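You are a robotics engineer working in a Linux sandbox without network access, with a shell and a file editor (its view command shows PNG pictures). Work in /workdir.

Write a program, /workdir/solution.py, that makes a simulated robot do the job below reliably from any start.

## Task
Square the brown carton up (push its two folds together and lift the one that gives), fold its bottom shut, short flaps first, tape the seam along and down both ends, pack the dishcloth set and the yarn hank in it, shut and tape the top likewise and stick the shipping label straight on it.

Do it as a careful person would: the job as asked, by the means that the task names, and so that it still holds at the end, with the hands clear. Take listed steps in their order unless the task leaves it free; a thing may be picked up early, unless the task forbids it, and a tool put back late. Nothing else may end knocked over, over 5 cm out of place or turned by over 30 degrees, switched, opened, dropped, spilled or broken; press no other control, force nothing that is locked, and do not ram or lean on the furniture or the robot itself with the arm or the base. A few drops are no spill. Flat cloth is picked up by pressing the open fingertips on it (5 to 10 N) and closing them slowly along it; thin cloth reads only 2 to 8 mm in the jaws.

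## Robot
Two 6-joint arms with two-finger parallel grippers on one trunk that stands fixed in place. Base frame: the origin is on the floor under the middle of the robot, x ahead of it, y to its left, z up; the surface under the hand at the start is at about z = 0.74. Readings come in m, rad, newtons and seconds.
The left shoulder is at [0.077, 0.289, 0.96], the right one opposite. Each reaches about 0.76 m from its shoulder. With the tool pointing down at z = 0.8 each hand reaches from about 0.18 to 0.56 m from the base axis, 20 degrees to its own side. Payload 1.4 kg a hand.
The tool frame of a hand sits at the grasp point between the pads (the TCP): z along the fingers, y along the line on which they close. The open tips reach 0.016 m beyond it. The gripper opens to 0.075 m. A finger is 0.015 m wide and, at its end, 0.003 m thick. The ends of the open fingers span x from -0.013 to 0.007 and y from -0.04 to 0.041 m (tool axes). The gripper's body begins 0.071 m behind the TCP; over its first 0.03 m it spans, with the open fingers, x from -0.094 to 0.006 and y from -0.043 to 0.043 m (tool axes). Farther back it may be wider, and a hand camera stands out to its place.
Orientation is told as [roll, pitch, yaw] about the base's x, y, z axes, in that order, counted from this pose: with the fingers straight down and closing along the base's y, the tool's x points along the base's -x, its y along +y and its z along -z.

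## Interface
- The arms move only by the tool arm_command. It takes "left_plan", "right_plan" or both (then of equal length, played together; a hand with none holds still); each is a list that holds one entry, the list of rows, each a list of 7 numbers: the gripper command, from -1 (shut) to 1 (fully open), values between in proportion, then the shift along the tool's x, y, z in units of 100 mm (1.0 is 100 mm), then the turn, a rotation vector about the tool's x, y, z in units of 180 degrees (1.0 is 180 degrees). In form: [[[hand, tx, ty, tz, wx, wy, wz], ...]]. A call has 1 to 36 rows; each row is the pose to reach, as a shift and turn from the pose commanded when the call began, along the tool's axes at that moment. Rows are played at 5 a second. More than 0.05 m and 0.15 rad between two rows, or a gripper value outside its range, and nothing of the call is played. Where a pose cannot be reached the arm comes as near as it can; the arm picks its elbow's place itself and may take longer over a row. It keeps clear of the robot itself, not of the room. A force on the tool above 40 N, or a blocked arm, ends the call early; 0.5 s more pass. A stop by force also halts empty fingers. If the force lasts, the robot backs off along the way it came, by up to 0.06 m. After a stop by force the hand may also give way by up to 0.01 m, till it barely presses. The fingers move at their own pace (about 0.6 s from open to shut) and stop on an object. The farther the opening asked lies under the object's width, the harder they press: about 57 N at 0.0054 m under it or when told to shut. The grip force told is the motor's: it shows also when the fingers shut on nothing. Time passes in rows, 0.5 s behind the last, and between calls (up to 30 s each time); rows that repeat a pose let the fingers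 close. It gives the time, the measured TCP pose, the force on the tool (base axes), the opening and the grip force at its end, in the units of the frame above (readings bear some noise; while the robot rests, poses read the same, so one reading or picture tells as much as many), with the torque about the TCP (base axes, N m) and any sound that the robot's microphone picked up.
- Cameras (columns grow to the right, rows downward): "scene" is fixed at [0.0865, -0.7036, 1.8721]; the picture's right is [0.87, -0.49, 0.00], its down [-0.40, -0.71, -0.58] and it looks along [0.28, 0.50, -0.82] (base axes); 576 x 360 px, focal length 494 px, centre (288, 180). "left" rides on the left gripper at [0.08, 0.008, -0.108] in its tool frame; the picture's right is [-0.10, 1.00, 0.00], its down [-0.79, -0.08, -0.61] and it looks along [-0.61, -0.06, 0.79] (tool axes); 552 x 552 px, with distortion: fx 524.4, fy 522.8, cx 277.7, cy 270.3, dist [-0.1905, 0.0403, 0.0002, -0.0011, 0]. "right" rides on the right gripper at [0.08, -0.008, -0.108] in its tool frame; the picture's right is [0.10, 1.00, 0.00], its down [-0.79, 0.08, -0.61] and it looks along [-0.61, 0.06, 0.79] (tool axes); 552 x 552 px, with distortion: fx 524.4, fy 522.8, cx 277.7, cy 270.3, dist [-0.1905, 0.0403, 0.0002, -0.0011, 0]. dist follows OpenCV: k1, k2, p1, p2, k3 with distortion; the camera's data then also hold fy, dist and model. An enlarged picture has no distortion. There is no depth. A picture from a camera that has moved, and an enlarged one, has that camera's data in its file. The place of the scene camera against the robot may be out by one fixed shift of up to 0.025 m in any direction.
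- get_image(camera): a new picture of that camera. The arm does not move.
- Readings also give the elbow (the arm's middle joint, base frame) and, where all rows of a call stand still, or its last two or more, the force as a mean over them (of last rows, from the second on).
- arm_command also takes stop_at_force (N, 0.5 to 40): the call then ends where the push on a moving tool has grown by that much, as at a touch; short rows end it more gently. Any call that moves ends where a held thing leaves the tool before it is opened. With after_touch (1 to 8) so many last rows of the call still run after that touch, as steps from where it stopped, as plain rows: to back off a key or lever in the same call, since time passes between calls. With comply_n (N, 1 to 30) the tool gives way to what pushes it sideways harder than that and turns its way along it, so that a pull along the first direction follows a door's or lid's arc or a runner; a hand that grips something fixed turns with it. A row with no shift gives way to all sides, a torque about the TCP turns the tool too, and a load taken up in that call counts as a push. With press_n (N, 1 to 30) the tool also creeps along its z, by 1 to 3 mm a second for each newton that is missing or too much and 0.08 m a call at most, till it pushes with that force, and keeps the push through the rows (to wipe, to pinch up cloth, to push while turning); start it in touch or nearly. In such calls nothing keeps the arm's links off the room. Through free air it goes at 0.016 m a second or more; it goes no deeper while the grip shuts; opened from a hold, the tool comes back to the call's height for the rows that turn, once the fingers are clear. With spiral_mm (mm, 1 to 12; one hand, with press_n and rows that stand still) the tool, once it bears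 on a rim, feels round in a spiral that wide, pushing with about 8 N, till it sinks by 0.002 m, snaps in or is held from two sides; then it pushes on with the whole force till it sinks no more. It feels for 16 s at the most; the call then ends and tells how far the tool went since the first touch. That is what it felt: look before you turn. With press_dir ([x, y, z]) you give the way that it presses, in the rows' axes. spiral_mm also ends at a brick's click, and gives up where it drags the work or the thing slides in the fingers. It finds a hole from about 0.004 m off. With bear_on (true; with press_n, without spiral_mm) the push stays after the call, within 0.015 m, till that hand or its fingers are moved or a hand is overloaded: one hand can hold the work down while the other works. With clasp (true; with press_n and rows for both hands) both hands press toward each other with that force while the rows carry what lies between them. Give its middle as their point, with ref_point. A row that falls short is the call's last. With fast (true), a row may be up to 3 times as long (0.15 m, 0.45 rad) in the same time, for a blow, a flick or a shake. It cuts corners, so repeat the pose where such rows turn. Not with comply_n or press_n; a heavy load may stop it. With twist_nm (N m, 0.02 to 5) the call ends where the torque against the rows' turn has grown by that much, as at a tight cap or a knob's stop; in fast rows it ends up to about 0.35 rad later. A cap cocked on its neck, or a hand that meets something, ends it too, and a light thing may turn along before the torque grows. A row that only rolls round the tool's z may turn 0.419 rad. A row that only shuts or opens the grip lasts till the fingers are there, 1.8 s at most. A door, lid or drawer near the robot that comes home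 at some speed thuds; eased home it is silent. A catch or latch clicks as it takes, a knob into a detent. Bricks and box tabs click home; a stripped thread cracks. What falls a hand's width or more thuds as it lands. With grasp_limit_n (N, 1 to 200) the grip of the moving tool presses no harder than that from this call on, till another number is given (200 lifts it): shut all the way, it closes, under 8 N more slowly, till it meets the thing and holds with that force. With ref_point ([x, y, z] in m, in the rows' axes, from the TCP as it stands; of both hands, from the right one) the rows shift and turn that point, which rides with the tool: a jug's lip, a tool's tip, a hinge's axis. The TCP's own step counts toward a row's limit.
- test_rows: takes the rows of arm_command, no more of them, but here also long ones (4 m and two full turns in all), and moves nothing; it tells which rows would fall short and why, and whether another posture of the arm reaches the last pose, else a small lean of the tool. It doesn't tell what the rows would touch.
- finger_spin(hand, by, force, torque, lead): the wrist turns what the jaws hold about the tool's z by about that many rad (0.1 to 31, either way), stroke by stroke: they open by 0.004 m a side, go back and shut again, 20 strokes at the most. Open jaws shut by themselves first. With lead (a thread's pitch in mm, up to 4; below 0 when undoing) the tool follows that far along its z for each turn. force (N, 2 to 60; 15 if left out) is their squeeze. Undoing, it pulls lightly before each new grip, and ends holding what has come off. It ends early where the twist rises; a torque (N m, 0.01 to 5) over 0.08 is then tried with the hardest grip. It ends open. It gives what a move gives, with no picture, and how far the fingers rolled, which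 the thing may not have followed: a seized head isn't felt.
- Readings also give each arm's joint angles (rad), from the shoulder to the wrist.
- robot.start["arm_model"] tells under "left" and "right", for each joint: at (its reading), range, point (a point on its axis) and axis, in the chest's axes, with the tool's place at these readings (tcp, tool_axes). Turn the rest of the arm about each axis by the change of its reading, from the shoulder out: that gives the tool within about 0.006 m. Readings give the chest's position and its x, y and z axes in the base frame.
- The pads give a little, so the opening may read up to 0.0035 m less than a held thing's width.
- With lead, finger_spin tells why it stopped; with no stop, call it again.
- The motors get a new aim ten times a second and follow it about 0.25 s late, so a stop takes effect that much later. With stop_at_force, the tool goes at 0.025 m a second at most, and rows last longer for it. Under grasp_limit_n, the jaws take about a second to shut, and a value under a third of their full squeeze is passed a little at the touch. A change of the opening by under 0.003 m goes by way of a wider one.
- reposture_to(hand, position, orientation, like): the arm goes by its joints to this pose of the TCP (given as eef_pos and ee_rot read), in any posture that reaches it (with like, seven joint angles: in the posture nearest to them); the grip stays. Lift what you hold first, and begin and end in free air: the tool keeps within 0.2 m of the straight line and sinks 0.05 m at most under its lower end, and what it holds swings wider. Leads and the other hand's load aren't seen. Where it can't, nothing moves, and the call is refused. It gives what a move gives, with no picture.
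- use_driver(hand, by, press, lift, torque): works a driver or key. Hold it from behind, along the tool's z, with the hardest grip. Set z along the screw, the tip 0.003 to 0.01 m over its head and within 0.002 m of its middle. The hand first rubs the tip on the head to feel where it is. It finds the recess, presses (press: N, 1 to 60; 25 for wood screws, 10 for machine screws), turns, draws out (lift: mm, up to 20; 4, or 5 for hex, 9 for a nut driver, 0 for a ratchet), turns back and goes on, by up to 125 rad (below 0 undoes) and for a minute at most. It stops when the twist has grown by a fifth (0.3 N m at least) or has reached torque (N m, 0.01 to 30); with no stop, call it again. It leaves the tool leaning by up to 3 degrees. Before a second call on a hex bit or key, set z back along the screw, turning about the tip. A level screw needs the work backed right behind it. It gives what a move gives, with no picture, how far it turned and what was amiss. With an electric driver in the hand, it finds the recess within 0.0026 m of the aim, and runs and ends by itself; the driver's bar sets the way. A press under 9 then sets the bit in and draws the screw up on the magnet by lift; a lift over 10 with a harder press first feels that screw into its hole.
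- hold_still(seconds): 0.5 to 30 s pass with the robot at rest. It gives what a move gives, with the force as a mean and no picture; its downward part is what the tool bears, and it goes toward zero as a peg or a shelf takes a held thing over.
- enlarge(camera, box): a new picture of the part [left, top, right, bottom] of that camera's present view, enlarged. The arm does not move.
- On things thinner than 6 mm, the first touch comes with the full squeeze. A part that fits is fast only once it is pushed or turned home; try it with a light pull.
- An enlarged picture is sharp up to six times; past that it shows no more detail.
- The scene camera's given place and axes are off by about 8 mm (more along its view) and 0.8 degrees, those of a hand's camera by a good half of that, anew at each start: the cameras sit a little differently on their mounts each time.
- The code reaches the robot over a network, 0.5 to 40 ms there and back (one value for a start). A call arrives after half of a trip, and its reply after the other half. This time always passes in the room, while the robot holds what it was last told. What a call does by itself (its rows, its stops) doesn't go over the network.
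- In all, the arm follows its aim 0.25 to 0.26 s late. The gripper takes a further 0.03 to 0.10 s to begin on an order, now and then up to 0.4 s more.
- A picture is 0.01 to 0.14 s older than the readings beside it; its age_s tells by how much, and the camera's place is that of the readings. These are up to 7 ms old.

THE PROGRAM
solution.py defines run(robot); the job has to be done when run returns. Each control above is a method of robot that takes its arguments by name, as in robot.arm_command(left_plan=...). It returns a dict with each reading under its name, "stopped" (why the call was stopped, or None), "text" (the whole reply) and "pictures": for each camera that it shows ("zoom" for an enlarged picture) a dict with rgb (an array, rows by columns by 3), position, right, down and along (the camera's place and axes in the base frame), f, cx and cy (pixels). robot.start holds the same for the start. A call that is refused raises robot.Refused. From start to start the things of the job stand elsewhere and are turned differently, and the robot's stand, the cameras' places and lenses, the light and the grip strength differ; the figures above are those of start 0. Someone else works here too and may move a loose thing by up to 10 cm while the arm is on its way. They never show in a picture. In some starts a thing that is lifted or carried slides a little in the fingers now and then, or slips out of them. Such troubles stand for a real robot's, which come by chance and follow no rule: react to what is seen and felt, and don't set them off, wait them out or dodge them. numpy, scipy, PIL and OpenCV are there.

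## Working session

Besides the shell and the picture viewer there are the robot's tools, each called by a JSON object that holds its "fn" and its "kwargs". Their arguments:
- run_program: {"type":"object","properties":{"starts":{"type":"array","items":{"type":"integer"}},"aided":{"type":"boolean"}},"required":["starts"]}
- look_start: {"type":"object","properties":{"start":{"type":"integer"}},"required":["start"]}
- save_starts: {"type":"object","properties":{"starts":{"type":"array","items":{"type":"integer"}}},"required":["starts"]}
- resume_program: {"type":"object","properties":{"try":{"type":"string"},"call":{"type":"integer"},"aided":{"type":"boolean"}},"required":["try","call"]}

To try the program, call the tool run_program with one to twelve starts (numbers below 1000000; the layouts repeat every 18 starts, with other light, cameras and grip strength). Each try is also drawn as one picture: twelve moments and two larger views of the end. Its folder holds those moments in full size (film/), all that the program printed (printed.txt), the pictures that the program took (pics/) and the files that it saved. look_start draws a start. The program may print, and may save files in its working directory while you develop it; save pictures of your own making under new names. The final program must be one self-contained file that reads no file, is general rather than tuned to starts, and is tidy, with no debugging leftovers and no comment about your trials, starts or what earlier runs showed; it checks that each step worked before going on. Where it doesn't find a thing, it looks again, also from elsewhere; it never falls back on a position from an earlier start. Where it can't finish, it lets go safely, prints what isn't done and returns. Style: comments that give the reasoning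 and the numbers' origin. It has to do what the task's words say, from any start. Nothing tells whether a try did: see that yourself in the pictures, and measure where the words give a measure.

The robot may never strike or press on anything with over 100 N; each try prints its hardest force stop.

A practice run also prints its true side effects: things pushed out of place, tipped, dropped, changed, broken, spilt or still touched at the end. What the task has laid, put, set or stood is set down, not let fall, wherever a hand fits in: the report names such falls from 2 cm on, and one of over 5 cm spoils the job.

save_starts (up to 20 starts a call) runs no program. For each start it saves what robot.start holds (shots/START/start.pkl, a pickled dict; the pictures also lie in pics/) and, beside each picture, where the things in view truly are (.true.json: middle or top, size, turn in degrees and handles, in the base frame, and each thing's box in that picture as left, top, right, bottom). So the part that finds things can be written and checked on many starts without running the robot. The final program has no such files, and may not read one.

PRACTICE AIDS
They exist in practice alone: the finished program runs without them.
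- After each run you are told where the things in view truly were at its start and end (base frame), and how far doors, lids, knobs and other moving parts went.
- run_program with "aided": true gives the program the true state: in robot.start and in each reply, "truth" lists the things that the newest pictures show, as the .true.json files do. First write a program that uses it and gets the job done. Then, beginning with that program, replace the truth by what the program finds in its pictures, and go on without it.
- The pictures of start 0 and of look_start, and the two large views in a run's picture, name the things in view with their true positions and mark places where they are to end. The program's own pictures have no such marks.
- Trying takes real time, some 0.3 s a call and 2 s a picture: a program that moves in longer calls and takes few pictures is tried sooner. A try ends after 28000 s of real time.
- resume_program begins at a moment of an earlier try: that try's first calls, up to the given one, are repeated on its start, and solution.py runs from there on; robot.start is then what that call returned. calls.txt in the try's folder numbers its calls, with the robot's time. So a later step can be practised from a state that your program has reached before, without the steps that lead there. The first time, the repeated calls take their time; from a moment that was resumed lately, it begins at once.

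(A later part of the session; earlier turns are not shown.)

```bash
cd /workdir && for r in $(ls -d runs/* | sort -V | tail -5); do echo $r; grep -v WARN $r/out.txt; done
```

```text
runs/037_start0
STOP 1 stopped in row 15 (left hand): the arm was blocked; the commanded pose is now the measured one
open grip mm [-1.1 -8.5 -6.7] ang -16.6 -0.0 roller z -6.8 tilt 0 0.0679
shut grip mm [-0.8 -9.3 -7.4] ang -12.4 0.2 roller z -6.8 tilt 0 0.0217
lift grip mm [-1.  -8.1 -5.3] ang -11.8 0.8 roller z -2.4 tilt 1 0.0217
mid grip mm [ 8.  -2.  -6.8] ang -11.6 -1.5 roller z -11.9 tilt 49 0.0217
(-0.12, 0.2, 0) grip mm [ 10.9  -7.7 -11.9] ang -10.0 -3.8 roller z -25.1 tilt 86 0.0217
(0, 0.19, 25) grip mm [ 16.   -3.4 -11.7] ang -11.4 -3.6 roller z -24.3 tilt 84 0.0217
(0.12, 0.13, 50) grip mm [16.9 -0.5 -8.9] ang -13.9 -2.1 roller z -16.0 tilt 86 0.0217
(-0.1, 0.12, 0) grip mm [ 11.3  -8.1 -13.2] ang -10.6 -2.9 roller z -23.0 tilt 87 0.0217
back grip mm [-1.3 -8.5 -5.6] ang -11.3 0.4 roller z -4.1 tilt 2 0.0217
runs/037_start2
open grip mm [ -1.6 -10.2  -8.2] ang -10.9 0.1 roller z -7.8 tilt 0 0.0671
shut grip mm [-1.9 -6.7 -8. ] ang -11.0 0.2 roller z -7.5 tilt 0 0.0218
lift grip mm [-2.2 -5.5 -6.9] ang -10.4 0.9 roller z -3.8 tilt 1 0.0218
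mid grip mm [  2.1  -3.4 -10.7] ang -10.1 -1.4 roller z -15.7 tilt 49 0.0218
(-0.12, 0.2, 0) grip mm [  1.9  -5.4 -18.7] ang -10.1 -2.5 roller z -27.3 tilt 86 0.0218
(0, 0.19, 25) grip mm [  4.7  -2.5 -15. ] ang -10.6 -2.9 roller z -25.0 tilt 85 0.0218
(0.12, 0.13, 50) grip mm [  8.1   0.3 -10.2] ang -11.2 2.2 roller z -2.7 tilt 87 0.0218
(-0.1, 0.12, 0) grip mm [  5.2  -6.  -19.1] ang -9.4 0.5 roller z -17.3 tilt 90 0.0218
back grip mm [ 0.5 -5.6 -6.7] ang -10.5 4.6 roller z 9.2 tilt 5 0.0218
runs/037_start10
STOP 1 stopped in row 14 (left hand): the arm was blocked; the commanded pose is now the measured one
open grip mm [ 1.9 -7.5 -7.3] ang -10.2 -0.2 roller z -8.1 tilt 0 0.0673
shut grip mm [ 1.6 -6.8 -8.2] ang -10.6 -0.3 roller z -9.4 tilt 0 0.022
lift grip mm [ 2.  -5.1 -7.1] ang -10.0 0.3 roller z -6.1 tilt 1 0.022
mid grip mm [ 1.9 -4.5 -8.1] ang -10.5 0.0 roller z -8.0 tilt 53 0.022
(-0.12, 0.2, 0) grip mm [ 4.2 -3.8 -4.3] ang -10.0 0.2 roller z -3.5 tilt 90 0.022
(0, 0.19, 25) grip mm [ 3.5 -3.9 -7.3] ang -10.5 -0.3 roller z -8.3 tilt 90 0.022
(0.12, 0.13, 50) grip mm [ 3.1 -3.5 -7.9] ang -11.0 0.2 roller z -7.2 tilt 90 0.022
(-0.1, 0.12, 0) grip mm [ 4.2 -4.7 -5. ] ang -10.3 0.5 roller z -3.2 tilt 91 0.022
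back grip mm [ 2.6 -5.5 -7. ] ang -10.2 2.7 roller z 2.4 tilt 4 0.022
runs/037_start13
open grip mm [ 0.5 -6.2 -6.4] ang -9.7 0.3 roller z -5.3 tilt 0 0.0673
shut grip mm [-0.7 -9.9 -9. ] ang -12.7 0.6 roller z -6.9 tilt 0 0.0218
lift grip mm [-1.1 -6.  -6. ] ang -12.9 1.1 roller z -2.2 tilt 18 0.0218
mid grip mm [ 2.2 -5.6 -6.5] ang -13.1 1.9 roller z -0.0 tilt 53 0.0218
(-0.12, 0.2, 0) grip mm [ 7.8 -5.2 -0.6] ang -12.0 2.1 roller z 6.6 tilt 91 0.0218
(0, 0.19, 25) grip mm [ 7.6 -3.2 -4.2] ang -12.9 1.1 roller z -0.3 tilt 90 0.0218
(0.12, 0.13, 50) grip mm [ 6.1 -2.4 -7.7] ang -14.5 1.9 roller z -1.2 tilt 90 0.0218
(-0.1, 0.12, 0) grip mm [ 7.8 -5.4 -0.9] ang -12.4 1.7 roller z 5.1 tilt 91 0.0218
back grip mm [-4.2 -4.9 -7. ] ang -13.5 1.9 roller z -0.5 tilt 18 0.0218
runs/037_start14
open grip mm [-2.  -9.  67.9] ang -10.3 0.1 roller z 68.2 tilt 0 0.067
shut grip mm [-2.5 -9.8 67.1] ang -10.0 0.1 roller z 67.3 tilt 0 0.0
lift grip mm [-19.2   8.8 257.1] ang -9.8 3.1 roller z 267.9 tilt 0 0.0
mid grip mm [254.  355.4  48.5] ang -31.9 -7.3 roller z 26.8 tilt 0 0.0
(-0.12, 0.2, 0) grip mm [ 413.8  200.7 -368. ] ang -87.9 -86.8 roller z -479.6 tilt 0 0.0
(0, 0.19, 25) grip mm [ 371.9  158.5 -393.1] ang -66.0 -58.2 roller z -503.0 tilt 0 0.0
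(0.12, 0.13, 50) grip mm [ 382.7   83.6 -365.9] ang -42.7 -41.0 roller z -474.0 tilt 0 0.0
(-0.1, 0.12, 0) grip mm [ 331.6  179.8 -372.3] ang -88.1 -87.1 roller z -483.6 tilt 0 0.0
back grip mm [-17.5   6.6 256.1] ang -10.6 3.0 roller z 266.5 tilt 0 0.0
```

```bash
cd /workdir && ls && ls exp src runs | head -100 && cat src/x0.py
```

```text
dry.py
exp
last.sh
mont.py
ortho.py
pics
pr.sh
runs
scan
shots
solution.py
src
start0
v
xb.py
exp:
e1.py
e10.py
e11.py
e12.py
e13.py
e14.py
e2.py
e3.py
e4.py
e5.py
e6.py
e7.py
e8.py
e9.py

runs:
002_start5
003_start4
004_start4
005_start5
006_start5
007_start10
008_start10
009_start10
010_start4
011_start4
012_start4
013_start4
014_start4
015_start4
016_start4
017_start4
018_start4
019_start4
020_start4
021_start4
022_start4
023_start4
024_start4
025_start4
026_start4
027_start4
028_start4
029_start4
030_start4
031_start4
032_start4
033_start4
034_start4
035_start4
036_start4
037_start0
037_start10
037_start13
037_start14
037_start2

src:
x0.py
# exploration library (development only)
import numpy as np, cv2, pickle
from scipy.spatial.transform import Rotation as Rot
np.set_printoptions(precision=4,suppress=True,linewidth=200)
DOWN=np.diag([-1.,1,-1]); TZ=0.74
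rad=np.radians; deg=np.degrees
def Rx(a): c,s=np.cos(a),np.sin(a); return np.array([[1,0,0],[0,c,-s],[0,s,c]])
def Ry(a): c,s=np.cos(a),np.sin(a); return np.array([[c,0,s],[0,1,0],[-s,0,c]])
def Rz(a): c,s=np.cos(a),np.sin(a); return np.array([[c,-s,0],[s,c,0],[0,0,1]])
def V(*a): return np.array(a,float)
def unit(v): v=np.asarray(v,float); return v/np.linalg.norm(v)
def pose(p=(0,0,0),R=np.eye(3)):
    T=np.eye(4);T[:3,:3]=R;T[:3,3]=p;return T
def inv(T): return pose(-T[:3,:3].T@T[:3,3],T[:3,:3].T)
def ap(T,p): return np.asarray(p,float)@T[:3,:3].T+T[:3,3]
def rv(R): return Rot.from_matrix(R).as_rotvec()
def rm(v): return Rot.from_rotvec(v).as_matrix()
def frame(z,x=None,y=None):
    z=unit(z)
    if x is not None: x=unit(x-z*np.dot(x,z)); y=np.cross(z,x)
    else: y=unit(y-z*np.dot(y,z)); x=np.cross(y,z)
    return np.column_stack([x,y,z])
def sh(T,d): T=T.copy();T[:3,3]+=d;return T
def blend(A,B,s): return pose(A[:3,3]*(1-s)+B[:3,3]*s,A[:3,:3]@rm(s*rv(A[:3,:3].T@B[:3,:3])))
SIDE={'left':1,'right':-1}
R0=np.array([[0,0,1.],[0,1,0],[-1,0,0]])
LO=V(-2.583,-1.536,0.035,-1.536,0.035,-2.059);HI=V(3.019,2.059,3.054,1.536,3.107,2.059)
def fk(h,q,pts=False):
    s=SIDE[h];R=Rz(-s*q[0]);p1=V(.06,.3*s,.96)+R@V(.02,0,0)
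    R=R@Ry(q[1]);p2=p1+R@V(0,0,.264)
    R=R@Ry(q[2]-np.pi/2);p3=p2+R@V(.245,0,.06)
    R=R@Ry(q[3]);p4=p3+R@V(.074,0,0)
    R=R@Rz(s*(q[4]-np.pi/2))@Rx(-s*q[5])@R0
    T=pose(p4+R@V(.044,0,.1663),R)
    return (T,[p1,p2,p3,p4]) if pts else T
def ik(h,T):
    s=SIDE[h];W=ap(T,(-.044,0,-.1663))-V(.06,.3*s,.96)
    psi=np.arctan2(W[1],W[0]);M=Rz(-psi)@T[:3,:3]@R0.T
    a5=np.arcsin(np.clip(M[1,0],-1,1));th=np.arctan2(-M[2,0],M[0,0]);a6=np.arctan2(-M[1,2],M[1,1])
    if th<-2: th+=2*np.pi
    r=np.hypot(W[0],W[1])-.02-.074*np.cos(th);z=W[2]+.074*np.sin(th)
    l1,l2=.264,np.hypot(.245,.06);d=np.hypot(r,z)
    c=(d*d-l1*l1-l2*l2)/(2*l1*l2);e=np.arccos(np.clip(c,-1,1))
    q2=np.arctan2(r,z)-np.arctan2(l2*np.sin(e),l1+l2*np.cos(e));q3=e+np.arctan2(.06,.245)
    q=V(-s*psi,q2,q3,th-q2-q3+np.pi/2,np.pi/2+s*a5,-s*a6)
    return q,min((q-LO).min(),(HI-q).min(),(l1+l2-d)*10)
KP=V(80,80,80,14,12,10);DEAD=V(6,11,10,7,9,9)/1000
class Bot:
    def __init__(s,robot,state=None):
        s.r=robot;s.last=robot.start;s.n=0;s.truth={};s.log=[]
        s.note(robot.start)
        if state: t=s.truth;s.__dict__.update(state);s.truth.update(t)
        else: s.cmd={h:s.at(h) for h in SIDE};s.g={h:1. for h in SIDE};s.mem={};s.aim=dict(s.cmd);s.f={h:np.zeros(3) for h in SIDE};s.lag={h:np.zeros(6) for h in SIDE}
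    def note(s,r):
        if 'left_eef_pos' in r: s.last=r
        for t in r.get('truth') or []: s.truth[t['name'].replace('brown carton ','')]=t
        s.log.append((s.n,{k:v for k,v in r.items() if k!='pictures'},{h:T.copy() for h,T in getattr(s,'cmd',{}).items()}))
    def call(s,name,**k):
        s.n+=1
        r=getattr(s.r,name)(**k);s.note(r);return r
    def save(s,name):
        s.call('hold_still',seconds=0.5)
        pickle.dump({k:getattr(s,k) for k in 'cmd g n truth mem aim f lag'.split()},open(f'ck_{name}.pkl','wb'));print('CK',name,s.n)
    def end(s): pickle.dump(s.log,open('log.pkl','wb'))
    def at(s,h): return pose(s.last[h+'_eef_pos'],Rot.from_euler('xyz',s.last[h+'_ee_rot']).as_matrix()@DOWN)
    def F(s,h): return V(*s.last[h+'_force'])
    def rep(s,h,tag=''):
        T=s.at(h);C=s.aim[h]
        print(s.n,tag,h[0],'p',T[:3,3],'err mm',((T-C)[:3,3]*1e3).round(1),'deg',deg(rv(T[:3,:3]@C[:3,:3].T)).round(1),'F',s.F(h),'w',s.last[h+'_gripper_width'],s.last['stopped'] or '',*[l for l in s.last['text'].split('\n') if 'sound' in l or 'heard' in l or 'short' in l])
    def jump(s,h,T):
        q,m=ik(h,T)
        if m<0: print('unreachable',h,q,m);return False
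        try: s.call('reposture_to',hand=h,position=T[:3,3].tolist(),orientation=Rot.from_matrix(T[:3,:3]@DOWN).as_euler('xyz').tolist())
        except s.r.Refused as e: print('refused',e);return False
        s.aim[h]=s.cmd[h]=T.copy();s.f[h]=np.zeros(3);return True
    def go(s,left=None,right=None,gl=None,gr=None,fl=None,fr=None,v=0.03,w=0.12,hold=0,**k):
        P={h:([p] if isinstance(p,np.ndarray) and p.ndim==2 else list(p)) for h,p in(('left',left),('right',right)) if p is not None}
        n=max([len(p) for p in P.values()]+[1]);Fs={}
        for h,g,f in(('left',gl,fl),('right',gr,fr)):
            if g is not None: s.g[h]=g
            if h not in P and (g is not None or f is not None):
                P[h]=[s.aim[h]]*n
                if f is None: f=s.f[h]
            if h in P: Fs[h]=np.broadcast_to(np.zeros(3) if f is None else np.asarray(f,float),(n,3))
        rows={h:[] for h in P};cur={h:(s.aim[h],s.f[h]) for h in P}
        for i in range(n):
            m=max(max(np.linalg.norm((P[h][i]-cur[h][0])[:3,3])/v,np.linalg.norm(rv(cur[h][0][:3,:3].T@P[h][i][:3,:3]))/w,np.linalg.norm(Fs[h][i]-cur[h][1])/4) for h in P)
            m=max(1,int(np.ceil(m-1e-6)))
            for h in P: rows[h]+=[(blend(cur[h][0],P[h][i],(j+1)/m),cur[h][1]+(Fs[h][i]-cur[h][1])*(j+1)/m) for j in range(m)];cur[h]=(P[h][i],Fs[h][i])
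        C={}
        for h in P:
            rows[h]+=[cur[h]]*hold;C[h]=[];q0=ik(h,s.aim[h])[0];bad=None
            for T,f in rows[h]:
                q,m=ik(h,T)
                if m<0.02 and (not bad or m<bad[1]): bad=q.round(2),round(m,2)
                s.lag[h]=np.clip(s.lag[h]+(q-q0)/0.006,-1,1);q0=q
                C[h].append(fk(h,np.clip(q+DEAD*s.lag[h]+jac(h,q).T@s.wrench(h,T,f)/KP,LO+.002,HI-.002)))
            if bad: print('WARN unreachable call',s.n+1,'line',[f.lineno-MAIN0 for f in __import__('traceback').extract_stack() if f.name=='main'],h,*bad)
        i=0
        while i<len(rows[h]):
            pv={h:C[h][i-1] if i else s.cmd[h] for h in P}
            if any(np.linalg.norm((C[h][i]-pv[h])[:3,3])>.048 or np.linalg.norm(rv(C[h][i][:3,:3].T@pv[h][:3,:3]))>.145 for h in P):
                for h in P: C[h].insert(i,blend(pv[h],C[h][i],.5));rows[h].insert(i,rows[h][i])
            else: i+=1
        N=len(rows[h])
        for a in range(0,N,36):
            pl={}
            for h in P:
                I=inv(s.cmd[h]);pl[h+'_plan']=[[[float(s.g[h]),*((I@T)[:3,3]*10).tolist(),*(rv((I@T)[:3,:3])/np.pi).tolist()] for T in C[h][a:a+36]]]
            r=s.call('arm_command',**pl,**k)
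            for h in P: s.cmd[h]=C[h][a:a+36][-1];s.aim[h],s.f[h]=rows[h][a:a+36][-1]
            if r['stopped']:
                print('STOP',s.n,r['stopped'])
                for h in P: s.aim[h]=s.cmd[h]=s.at(h);s.f[h]=np.zeros(3)
                break
        return r
    def wrench(s,h,T,f):
        pt,W,cg=s.mem.get('tool'+h,(V(0,0,0),0,V(0,0,0)));w=V(0,0,W);R=T[:3,:3]
        return np.r_[f+w,np.cross(R@pt,f)+np.cross(R@cg,w)]
    def pic(s,c): return s.call('get_image',camera=c)['pictures'][c]
    def zoom(s,p,size,cam='scene'):
        c=s.mem['scene'];d=np.asarray(p)-c['position'];z=d@c['along'];u=c['cx']+c['f']*(d@c['right'])/z;v=c['cy']+c['f']*(d@c['down'])/z
        hh=min(180,c['f']*size/2/z);hw=hh*1.6;u=np.clip(u,hw,576-hw);v=np.clip(v,hh,360-hh)
        return s.call('enlarge',camera='scene',box=[int(u-hw),int(v-hh),int(u+hw),int(v+hh)])['pictures']['zoom']
    def angles(s):
        t=s.truth;c=t.get('brown carton',{})
        print('  carton',c.get('centre'),c.get('yaw'),c.get('tilt'),'wall',[t.get(k+' wall',{}).get('now') for k in('left','right')],*[(e,[t.get(f'{k} {e} flap',{}).get('now') for k in('left','right','front','back')]) for e in('bottom','top')])
def begin(robot):
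    b=Bot(robot,STATE)
    if not STATE: b.mem['scene']={k:v for k,v in robot.start['pictures']['scene'].items() if k!='rgb'}
    return b
def tool(p,yaw=0,pitch=0,spin=0,roll=0):
    """fingers down, leaned outward by pitch along heading yaw, spun about own axis (degrees)"""
    return pose(p,Rz(rad(yaw))@Ry(-rad(pitch))@Rx(rad(roll))@Rz(rad(spin))@DOWN)
STATE=None
def jac(h,q):
    T=fk(h,q);J=np.zeros((6,6))
    for j in range(6):
        d=q.copy();d[j]+=1e-5;U=fk(h,d);J[:3,j]=(U-T)[:3,3]/1e-5;D=U[:3,:3]@T[:3,:3].T;J[3:,j]=V(D[2,1],D[0,2],D[1,0])/1e-5
    return J
def tip(p,**k):
    return tool(p,**k)@pose((0.003,0,-0.016))
def reach(h,T,margin=0.15):
    """lean the tool away from the shoulder about its tip till it is reachable"""
    p=ap(T,(-.003,0,.016));d=p-V(.06,.3*SIDE[h],0);ax=unit(V(d[1],-d[0],0))
    for a in range(0,70,2):
        R=rm(ax*rad(a));U=pose(p+R@(T[:3,3]-p),R@T[:3,:3])
        if ik(h,U)[1]>margin: return U
    return T
def flat_frame(b):
    t=b.truth['brown carton'];return pose((*t['centre'][:2],TZ),Rz(rad(t['yaw']+90)))
def grip(w): return w/0.0375-1
def wall(b): return b.truth['left wall']['now'],b.truth['brown carton']['tilt']
def side(h,p,rho=55,phi=0,sx=-1):
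    """tip at p, fingers leaning inward by rho, closing along x, swung about y by phi"""
    s=SIDE[h];d=V(np.sin(rad(phi)),0,-np.cos(rad(phi)));n=V(0,-s,0)
    z=n*np.sin(rad(rho))+d*np.cos(rad(rho));x=sx*(n*np.cos(rad(rho))-d*np.sin(rad(rho)))
    return pose(p,frame(z,x=x))@pose((.003,0,-.016))
def box(b):
    l,r=[V(*b.truth[k+' wall']['centre']) for k in SIDE];d=l-r
    return pose((*((l+r)/2)[:2],TZ),Rz(np.arctan2(-d[0],d[1])))
def both(b,f,force=None,**k):
    return b.go(f('left',1),f('right',-1),fl=None if force is None else force(1),fr=None if force is None else force(-1),**k)
def tumble(b,C,D,z0,z1,turn=90,off=(0,0),sxs=(1,-1)):
    def B(t,up=0):
        a=t*rad(turn);return blend(C,D,t)@pose((0,0,z0*np.cos(a)+z1*abs(np.sin(a))+up),Ry(a))
    par={}
    for h,s in SIDE.items():
        c=[(min(ik(h,B(t,.02)@side(h,(off[0],s*g,off[1]),rho,phi,sx))[1] for t in (0,.5,1) for g in(.113,.145)),rho,phi,sx) for rho,sx in((55,1),(60,-1)) if sx in sxs for phi in range(-60,90,3)]
        par[h]=max(c);print(h,par[h])
    at=lambda h,s,t,gap=0,up=0:B(t,up)@side(h,(off[0],s*(.113+gap),off[1]),*par[h][1:])
    both(b,lambda h,s:at(h,s,0,.03,.07),gl=grip(.06),gr=grip(.06))
    both(b,lambda h,s:[at(h,s,0,.03),at(h,s,0,.015)],v=.02)
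    F=lambda s:C[:3,:3]@(0,-7*s,0)
    both(b,lambda h,s:at(h,s,0),F,v=.005,hold=1);b.rep('left');b.rep('right');b.angles()
    both(b,lambda h,s:[at(h,s,t,0,.02) for t in np.linspace(0,1,10)],F,v=.015,w=.08);b.rep('left');b.rep('right');b.angles()
    both(b,lambda h,s:at(h,s,1,0,-.003),F,v=.005);b.angles()
    both(b,lambda h,s:[at(h,s,1,0,-.003),at(h,s,1,.035)],v=.01);b.angles()
def gun(b,tag=''):
    t=b.truth['red tape gun'];T=b.at('right')
    print('  gun',tag,t['centre'],t['yaw'],t['tilt'],'in tool c',ap(inv(T),t['centre']),'h',ap(inv(T),t['handles'][0]),[k for k in b.truth if 'tape' in k])
ROLLER=pose((0.192,0.0335,-0.009))
def take_gun(b):
    t=b.truth['red tape gun'];yaw=t['yaw'];u=V(np.cos(rad(yaw)),np.sin(rad(yaw)),0)
    p=V(*t['handles'][0])+u*0.04
    G=lambda z:tip((p[0],p[1],TZ+z),spin=yaw+180)
    b.go(right=G(.15),gr=0.5)
    b.go(right=G(0.004),v=.012,hold=2)
    b.go(gr=-1,hold=4);b.rep('right');gun(b)
    b.go(right=G(.2),v=.012,fr=(0,0,5))
def box2(b,s=1):
    t=b.truth['brown carton'];return pose((*t['centre'][:2],TZ),Rz(rad((t['yaw']+180)%180-90)))@pose((.0765*s,-.003,0))
```

```bash
cd /workdir && cat xb.py dry.py pr.sh last.sh ortho.py mont.py; cat exp/e14.py
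```

```text
import sys,base64
src=open('src/x0.py').read()
if len(sys.argv)>2: src+="STATE=pickle.loads(__import__('base64').b64decode(%r))\n"%base64.b64encode(open(sys.argv[2],'rb').read())
src+="import builtins\n_out=open('out.txt','w')\ndef print(*a): builtins.print(*a,file=_out,flush=True)\n"
src+="MAIN0=%d\n"%(src.count("\n")+1)+open(sys.argv[1]).read()
src+="\ndef run(robot):\n    b=begin(robot)\n    try: main(b)\n    finally: b.end()\n"
open('solution.py','w').write(src)
"""dry run of an exploration build: ideal arms, frozen truth"""
import os,sys,pickle,json
src=open('/workdir/solution.py').read();os.makedirs('/tmp/dry',exist_ok=True);os.chdir('/tmp/dry')
G={};exec(src,G);globals().update({k:G[k] for k in 'np pose rm Rot DOWN SIDE tool'.split()})
class Fake:
    class Refused(Exception): pass
    def __init__(s):
        st=G['STATE'];s.T=dict(st['cmd']) if st else {h:tool((.33,.15*k,.97)) for h,k in SIDE.items()}
        s.start=s.r()
        if not st:
            n=sys.argv[1];s.start['pictures']=pickle.load(open(f'/workdir/shots/{n}/start.pkl','rb'))['pictures']
            d=json.load(open(f'/workdir/shots/{n}/pics/000_scene.true.json'));s.start['truth']=d if isinstance(d,list) else d.get('things',d)
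    def r(s):
        d={'stopped':None,'text':'','pictures':{k:None for k in('left','right','scene','zoom')}}
        for h,T in s.T.items(): d.update({h+'_eef_pos':T[:3,3],h+'_ee_rot':Rot.from_matrix(T[:3,:3]@DOWN).as_euler('xyz'),h+'_force':[0,0,0],h+'_moment':[0,0,0],h+'_gripper_width':0})
        return d
    def arm_command(s,**k):
        for h in SIDE:
            if h+'_plan' in k: w=np.array(k[h+'_plan'][0][-1]);s.T[h]=s.T[h]@pose(w[1:4]/10,rm(w[4:]*np.pi))
        return s.r()
    def __getattr__(s,n): return lambda **k:s.r()
G['run'](Fake())
L=open('out.txt').read().split('\n')
print('\n'.join(l for l in L if 'WARN' in l or 'unreach' in l) or 'dry ok')
#!/bin/bash
R=${RUN:-$(ls -d runs/* | sort -V | tail -1)}
cat $R/out.txt
#!/bin/bash
# montage of pictures of the latest run: last.sh cols width [pattern]
R=${RUN:-$(ls -d runs/* | sort -V | tail -1)}
python3 mont.py v/a.png ${1:-3} ${2:-0} $(ls $R/pics/*.png | grep -v '/000_' | grep -E "${3:-.}" | sort -V)
import json,cv2,numpy as np
def load(f):
    c={k:np.array(v) if isinstance(v,list) else v for k,v in json.load(open(f[:-4]+'.json')).items()};c['bgr']=cv2.imread(f);c['rgb']=c['bgr'][...,::-1].copy();return c
def proj(c,P):
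    d=np.asarray(P)-c['position'];z=d@c['along'];x=d@c['right']/z;y=d@c['down']/z
    if c.get('dist') is not None:
        k1,k2,p1,p2,k3=c['dist'];r=x*x+y*y;s=1+k1*r+k2*r*r;x,y=x*s+2*p1*x*y+p2*(r+2*x*x),y*s+p1*(r+2*y*y)+2*p2*x*y
    return np.stack([c['cx']+c['f']*x,c['cy']+c.get('fy',c['f'])*y],-1)
def ortho(c,x0,x1,y0,y1,z,res=.0005,grid=.02):
    X,Y=np.meshgrid(np.arange(x1,x0,-res),np.arange(y1,y0,-res),indexing='ij')
    uv=proj(c,np.stack([X,Y,X*0+z],-1)).astype(np.float32);o=cv2.remap(c['bgr'],uv[...,0],uv[...,1],1)
    if grid:
      g=o.copy()
      for x in np.arange(x1,x0,-grid): r=int(round((x1-x)/res));cv2.line(g,(0,r),(9999,r),(255,255,0));cv2.putText(g,'%d'%round(x*1e3),(0,r+10),0,.35,(0,0,0))
      for y in np.arange(y1,y0,-grid): r=int(round((y1-y)/res));cv2.line(g,(r,0),(r,9999),(255,255,0));cv2.putText(g,'%d'%round(y*1e3),(r,o.shape[0]-4),0,.35,(0,0,0))
      o=cv2.addWeighted(o,.4,g,.6,0)
    return o
import sys,cv2,numpy as np
def mont(files,out,cols=3,w=None):
    ims=[cv2.imread(f) if isinstance(f,str) else f for f in files]
    if w: ims=[cv2.resize(i,(w,int(i.shape[0]*w/i.shape[1])),interpolation=cv2.INTER_AREA) for i in ims]
    H=max(i.shape[0] for i in ims);W=max(i.shape[1] for i in ims)
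    rows=(len(ims)+cols-1)//cols
    M=np.zeros((rows*H,min(cols,len(ims))*W,3),np.uint8)
    for k,i in enumerate(ims):
        r,c=divmod(k,cols);M[r*H:r*H+i.shape[0],c*W:c*W+i.shape[1]]=i
        if isinstance(files[k],str):
            t=files[k].split('/')[-1][:-4]
            cv2.putText(M,t,(c*W+3,r*H+13),0,0.45,(0,0,0),3);cv2.putText(M,t,(c*W+3,r*H+13),0,0.45,(0,255,255),1)
    cv2.imwrite(out,M)
if __name__=='__main__':
    mont(sys.argv[4:],sys.argv[1],int(sys.argv[2]),int(sys.argv[3]))
def main(b):
    D=[]
    def polar(h,az,r,z,pitch=0,spin=0): s=SIDE[h];return tool((.06+r*np.cos(rad(az)),.3*s+r*np.sin(rad(az)),z),yaw=az,pitch=pitch,spin=spin)
    both(b,lambda h,s:[polar(h,a*s,.22,1.0,5) for a in(0,30,60,90)],gl=-1,gr=-1,v=.045,w=.14)
    b.pic('scene');c=b.truth['brown carton'];p=ap(flat_frame(b),(0,-.075,0));b.zoom(p,.42)
    for k in ('dishcloth set','yarn hank','shipping label'):
        if k in b.truth: b.zoom(b.truth[k]['centre'],.25)
    for a in (45,15,-15):
        both(b,lambda h,s:polar(h,a*s,.22,1.03,0),v=.045,w=.14);b.pic('right');b.pic('left')
    for x,y,z in ((.45,.1,.85),(.36,.07,.97),(.5,.12,.95)):
        both(b,lambda h,s:tip((x,y*s-.03,z),yaw=-45*s,pitch=45),v=.04)
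        b.zoom((x,-.03,z),.25);D.append(('tips',b.n,b.at('left'),b.at('right')))
    t=b.truth['red tape gun'];yaw=t['yaw'];u=V(np.cos(rad(yaw)),np.sin(rad(yaw)),0)
    p=V(*t['handles'][0])+u*0.036;Y=pose((0,0,0),Ry(rad(13)))
    for dy in range(0,20,2):
        P=lambda z:tool((p[0],p[1],TZ+z),spin=yaw+180-dy)@Y
        if ik('right',P(.02))[1]>.03: break
    b.go(polar('left',20,.25,1.0),P(.16),gr=0.8,v=.04);b.pic('right')
    b.go(right=P(0.021),v=.015,hold=1)
    def rec(tag):
        b.pic('right');t=b.truth['red tape gun'];T=b.at('right');c=ap(inv(T@inv(Y)),t['centre']);h=ap(inv(T@inv(Y)),t['handles'][0]);d=c-h
        print(tag,'grip mm',((c*.385+h*.615)*1e3).round(1),'ang',deg(np.arctan2(d[1],d[0])).round(1),deg(np.arctan2(d[2],d[0])).round(1),'roller z',round(1e3*(c[2]+d[2]*1.5),1),'tilt',t['tilt'],b.last['right_gripper_width'])
    rec('open');b.go(gr=-1,hold=4);rec('shut')
    b.mem['toolright']=(ROLLER[:3,3],4.5,V(.06,-.015,.005))
    b.go(right=P(.22),v=.02);rec('lift')
    C=pose((.42,-.03,TZ),Rz(rad(58)))
    G=lambda y,z,a:C@tool((0,y,z),pitch=90,spin=a)@inv(ROLLER)@Y
    b.go(right=tool((.4,-.2,1.08),yaw=20,pitch=45,spin=60));rec('mid')
    for a in((-.12,.2,0),(0,.19,25),(.12,.13,50),(-.1,.12,0)):
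        b.go(right=G(*a));rec(a)
    b.go(right=[tool((.4,-.2,1.08),yaw=20,pitch=45,spin=60),P(.22)]);rec('back')
    pickle.dump(D,open('tips.pkl','wb'))
```

```bash
cd /workdir && for e in e8 e9 e11 e12; do echo "#### $e"; cat exp/$e.py; done; ls runs/037_start2/pics | head -80; cat runs/037_start14/out.txt
```

```text
#### e8
def main(b):
    C=pose((.463,.169,TZ));Rc=C[:3,:3];g=.05
    L=lambda y,z,r=50:C@tip((0,y,z),roll=-r)
    R=lambda y,z,r=0:reach('right',C@tip((0,y,z),roll=r))
    def arc(a): a=rad(a);return R(-.11-.15*np.cos(a)-.004,.15*np.sin(a)-.005)
    def hook(a,up=0,out=0): a=rad(a);return reach('right',C@tip((0,-.115-.15*np.cos(a)-out,.15*np.sin(a)+.007-.025+up),roll=30)@pose((0,g/2,0)))
    b.zoom(C[:3,3]+V(0,0,.07),0.4)
    b.go(right=[arc(a) for a in np.linspace(90,25,6)],v=.012);b.angles()
    b.go(right=[sh(arc(25),V(0,-.02,0)),hook(30,.07,.02)]);b.go(gr=grip(g))
    b.go(right=hook(30,0,.015),v=.012,fr=(0,0,-1));b.angles()
    for a in (35,50,70,90,100,112):
        b.go(right=hook(a),v=.01,fr=Rc@(0,3,-1 if a<95 else -6));b.rep('right',(a,wall(b)))
    b.go(left=L(.19,.04,55));b.angles();b.go(left=L(.30,.13,45));b.angles()
    for a in (120,130,140,148):
        b.go(right=hook(a),v=.01,fr=Rc@(0,0,-4));b.rep('right',(a,wall(b)));b.angles()
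    b.zoom(C[:3,3]+V(0,0,.07),0.4)
    b.go(right=[hook(a,.005) for a in np.linspace(148,88,7)],v=.012);b.angles()
    b.go(right=hook(88,.06,.03));b.angles()
    b.zoom(C[:3,3]+V(0,0,.07),0.4);b.call('hold_still',seconds=5);b.angles()
    b.save('ov')
#### e9
def main(b):
    b.zoom((.47,.2,.8),0.5)
    C=box(b);D=pose((.40,.04,TZ))
    b.go(right=[sh(b.aim['right'],V(-.03,-.04,0))])
    tumble(b,C,pose((.44,.05,TZ)),.0768,0,0,sxs=(1,))
    tumble(b,box(b),D,.0768,.1255,sxs=(1,))
    both(b,lambda h,s:D@side(h,(0,s*.2,.23),40,20,1))
    both(b,lambda h,s:D@tip((0,s*.2,.23),pitch=20,roll=-40*s))
    both(b,lambda h,s:D@side(h,(0,s*.17,.23),50,10))
    b.zoom((.4,.04,.85),0.4);b.angles();b.pic('left');b.pic('right')
    b.save('inv')
    C=box(b);print(C)
    def short(h,s,a,r=.055): a=rad(a);return C@side(h,(0,s*(.113-r*np.sin(a)),.1725+.003+r*np.cos(a)),45)
    both(b,lambda h,s:short(h,s,-15))
    for a in (20,45,70,90,110,125):
        both(b,lambda h,s:short(h,s,a),v=.008);b.rep('left',a);b.angles()
    b.call('hold_still',seconds=3);b.angles()
    both(b,lambda h,s:[short(h,s,a) for a in(100,70,40)]+[sh(short(h,s,0),V(0,0,.04))],v=.015);b.angles()
    b.zoom((.4,.04,.85),0.4);b.angles()
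    b.save('sh')
#### e11
def main(b):
    b.zoom((.4,.04,.85),0.5)
    C=box(b);print(C);H=.178;g=.055
    A=lambda z,x=-.02:C@pose((x,.06,H+z),Rz(rad(-15)))@side('left',(0,-.12,0),42,5,1)
    def pinch(h,e,a,out=0,rho=62): return C@pose((e*.0755,0,H),Ry(-e*rad(a)))@side(h,(0.001*e,SIDE[h]*(.08+out),.048),rho,0,1)
    P=lambda a,out=0:pinch('right',1,a,out,57)
    def N(a,up=0,y=0):
        r=.058-.01*a/90;return C@side('left',(-.0785+r*np.sin(rad(a)),y,H+.002+r*np.cos(rad(a))+up),18,np.interp(a,(0,65),(15,0)),1)@pose((0,-g/2,0))
    both(b,lambda h,s:[C@tip((0,s*.2,.25),pitch=25,roll=-45*s),C@side(h,(0,s*.18,.25),55,20,1)],gl=-1,gr=grip(.05))
    b.go([A(.09,0),A(.06)],[P(4,.07),P(4,.05)])
    b.go(A(-.008),P(4),v=.01,hold=1);b.angles()
    b.go(gr=-1,hold=3)
    b.go(right=[P(20),P(45)],fr=(0,0,-3),v=.008)
    b.go([A(.04,-.025),A(.095,-.025)],[P(58),P(72)],fr=(0,0,-4),v=.012);b.angles()
    b.go(left=N(-12,.04),gl=grip(g));b.go(left=N(-12),v=.012);b.angles()
    b.save('n')
    a=0;F=5
    for i in range(12):
        n=C[:3,:3]@V(np.cos(rad(a)),0,-np.sin(rad(a)))*F
        b.go(N(a+12),P(72),fl=n,fr=(-n[0],-n[1],-3),v=.008)
        p=ap(inv(C)@b.at('left'),(-.003,g/2,.016));m=deg(np.arctan2(p[0]+.0785,p[2]-H-.002))
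        b.rep('left',(round(a),F,round(m),np.hypot(p[0]+.0785,p[2]-H-.002).round(3)));b.angles()
        F+=2 if m-a<6 else -1.5 if m-a>16 else 0;a=m
        if a>68 or F>16: break
    b.zoom((.4,.04,.85),0.4)
    b.go(gr=grip(.012),fr=(0,0,0),hold=2);b.angles();b.go(right=P(72,.06),v=.012);b.angles()
    b.go(N(90),fl=(0,0,-12),v=.008);b.rep('left');b.angles()
    b.go(right=[P(45,.1),tip((.35,-.2,1.02),pitch=20,roll=20,spin=40)])
    b.zoom((.4,.04,.85),0.4);b.angles();b.pic('left')
    b.save('lo')
    take_gun(b)
    b.go(right=[tool((.42,-.28,1.05),pitch=45,spin=90),tool((.45,-.2,1.13),pitch=90,spin=0)],fr=(0,0,5))
    b.zoom((.4,-.1,.85),0.6);b.angles();gun(b)
    b.save('held')
#### e12
def main(b):
    H=.178
    b.go(right=sh(b.aim['right'],V(0,-.14,.03)))
    b.go(sh(b.aim['left'],V(-.02,-.17,0)),fl=(0,-3,-9),v=.012);b.go(fl=(0,0,-15))
    b.zoom((.4,-.04,.85),0.5)
    C=box2(b);Rc=C[:3,:3]
    G=lambda y,z,a:C@tool((0,y,H+z),pitch=90,spin=a)@inv(ROLLER)
    def st(tag):
        print(b.n,tag,'roller',ap(inv(box2(b))@b.at('right'),ROLLER[:3,3])-V(0,0,H),b.F('right'),b.last['right_moment'],[l for l in b.last['text'].split('\n') if 'heard' in l],*[b.truth['brown carton'][k] for k in('centre','yaw','tilt')])
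    b.go(right=[G(-.145,-.052,0)],v=.015);st('near')
    b.go(right=G(-.124,-.052,0),fr=Rc@(0,5,0),v=.006,hold=5);st('wall')
    b.go(right=[G(-.124,-.012,0),G(-.124,.0,0),G(-.124,.022,0)],fr=[Rc@f for f in((0,4,2),(0,0,2),(0,0,2))],v=.006);st('up')
    b.go(right=G(-.095,.022,0),fr=(0,2,0),v=.006);st('over')
    b.go(right=G(-.095,.013,0),fr=(0,2,-8),v=.006);st('top')
    b.go(right=G(-.07,.013,0),fr=(0,2,-8),v=.006);st('top')
    b.go(fr=(0,0,-8))
    b.save('t1')
    b.go(fl=(0,0,0));b.go(sh(b.aim['left'],V(0,.02,.06)),v=.012);b.go(tool((.4,.45,1.0),pitch=20));st('left away')
    b.go(right=G(.02,.013,20),fr=(0,2,-10),v=.006);st('top')
    b.go(right=G(.095,.013,50),fr=(0,2,-10),v=.006);st('top')
    b.zoom(ap(C,(0,0,H)),.35)
    b.save('t2')
    b.go(right=[G(.10,.013,50),G(.122,.013,52)],fr=[(0,2,-2),(0,1,0)],v=.006);st('over')
    b.go(right=G(.124,-.012,52),fr=(0,0,-2),v=.006);st('down')
    b.go(right=G(.118,-.06,52),fr=(0,-1.5,-2),v=.006);st('down')
    b.zoom(ap(C,(0,0.1,H)),.2)
    b.save('t3')
    for a in (44,36,28,20):
        b.go(right=G(.106+max(.012,.0286*np.cos(rad(26.4+a))),-.06,a),fr=(0,0,-2),v=.006);st(a)
    b.zoom(ap(C,(0,0.1,H)),.2)
    b.go(right=G(.16,-.06,25),v=.006);st('away')
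    b.zoom(ap(C,(0,0.1,H)),.2)
000_left.json
000_left.png
000_right.json
000_right.png
000_scene.json
000_scene.png
002_scene.json
002_scene.png
003_zoom.json
003_zoom.png
004_zoom.json
004_zoom.png
005_zoom.json
005_zoom.png
006_zoom.json
006_zoom.png
008_right.json
008_right.png
009_left.json
009_left.png
011_right.json
011_right.png
012_left.json
012_left.png
015_right.json
015_right.png
016_left.json
016_left.png
018_zoom.json
018_zoom.png
020_zoom.json
020_zoom.png
023_zoom.json
023_zoom.png
025_right.json
025_right.png
028_right.json
028_right.png
030_right.json
030_right.png
032_right.json
032_right.png
035_right.json
035_right.png
037_right.json
037_right.png
039_right.json
039_right.png
042_right.json
042_right.png
044_right.json
044_right.png
047_right.json
047_right.png
WARN unreachable call 10 line [9] left [-0.52 -0.04  1.67  1.52  1.57  0.  ] 0.02
WARN unreachable call 10 line [9] right [-0.52 -0.04  1.67  1.52  1.57  0.  ] 0.02
WARN unreachable call 13 line [9] left [-0.   -0.04  1.67  1.52  1.57 -0.  ] 0.02
WARN unreachable call 13 line [9] right [ 0.   -0.04  1.67  1.52  1.57 -0.  ] 0.02
open grip mm [-2.  -9.  67.9] ang -10.3 0.1 roller z 68.2 tilt 0 0.067
shut grip mm [-2.5 -9.8 67.1] ang -10.0 0.1 roller z 67.3 tilt 0 0.0
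lift grip mm [-19.2   8.8 257.1] ang -9.8 3.1 roller z 267.9 tilt 0 0.0
mid grip mm [254.  355.4  48.5] ang -31.9 -7.3 roller z 26.8 tilt 0 0.0
(-0.12, 0.2, 0) grip mm [ 413.8  200.7 -368. ] ang -87.9 -86.8 roller z -479.6 tilt 0 0.0
(0, 0.19, 25) grip mm [ 371.9  158.5 -393.1] ang -66.0 -58.2 roller z -503.0 tilt 0 0.0
(0.12, 0.13, 50) grip mm [ 382.7   83.6 -365.9] ang -42.7 -41.0 roller z -474.0 tilt 0 0.0
(-0.1, 0.12, 0) grip mm [ 331.6  179.8 -372.3] ang -88.1 -87.1 roller z -483.6 tilt 0 0.0
back grip mm [-17.5   6.6 256.1] ang -10.6 3.0 roller z 266.5 tilt 0 0.0
```

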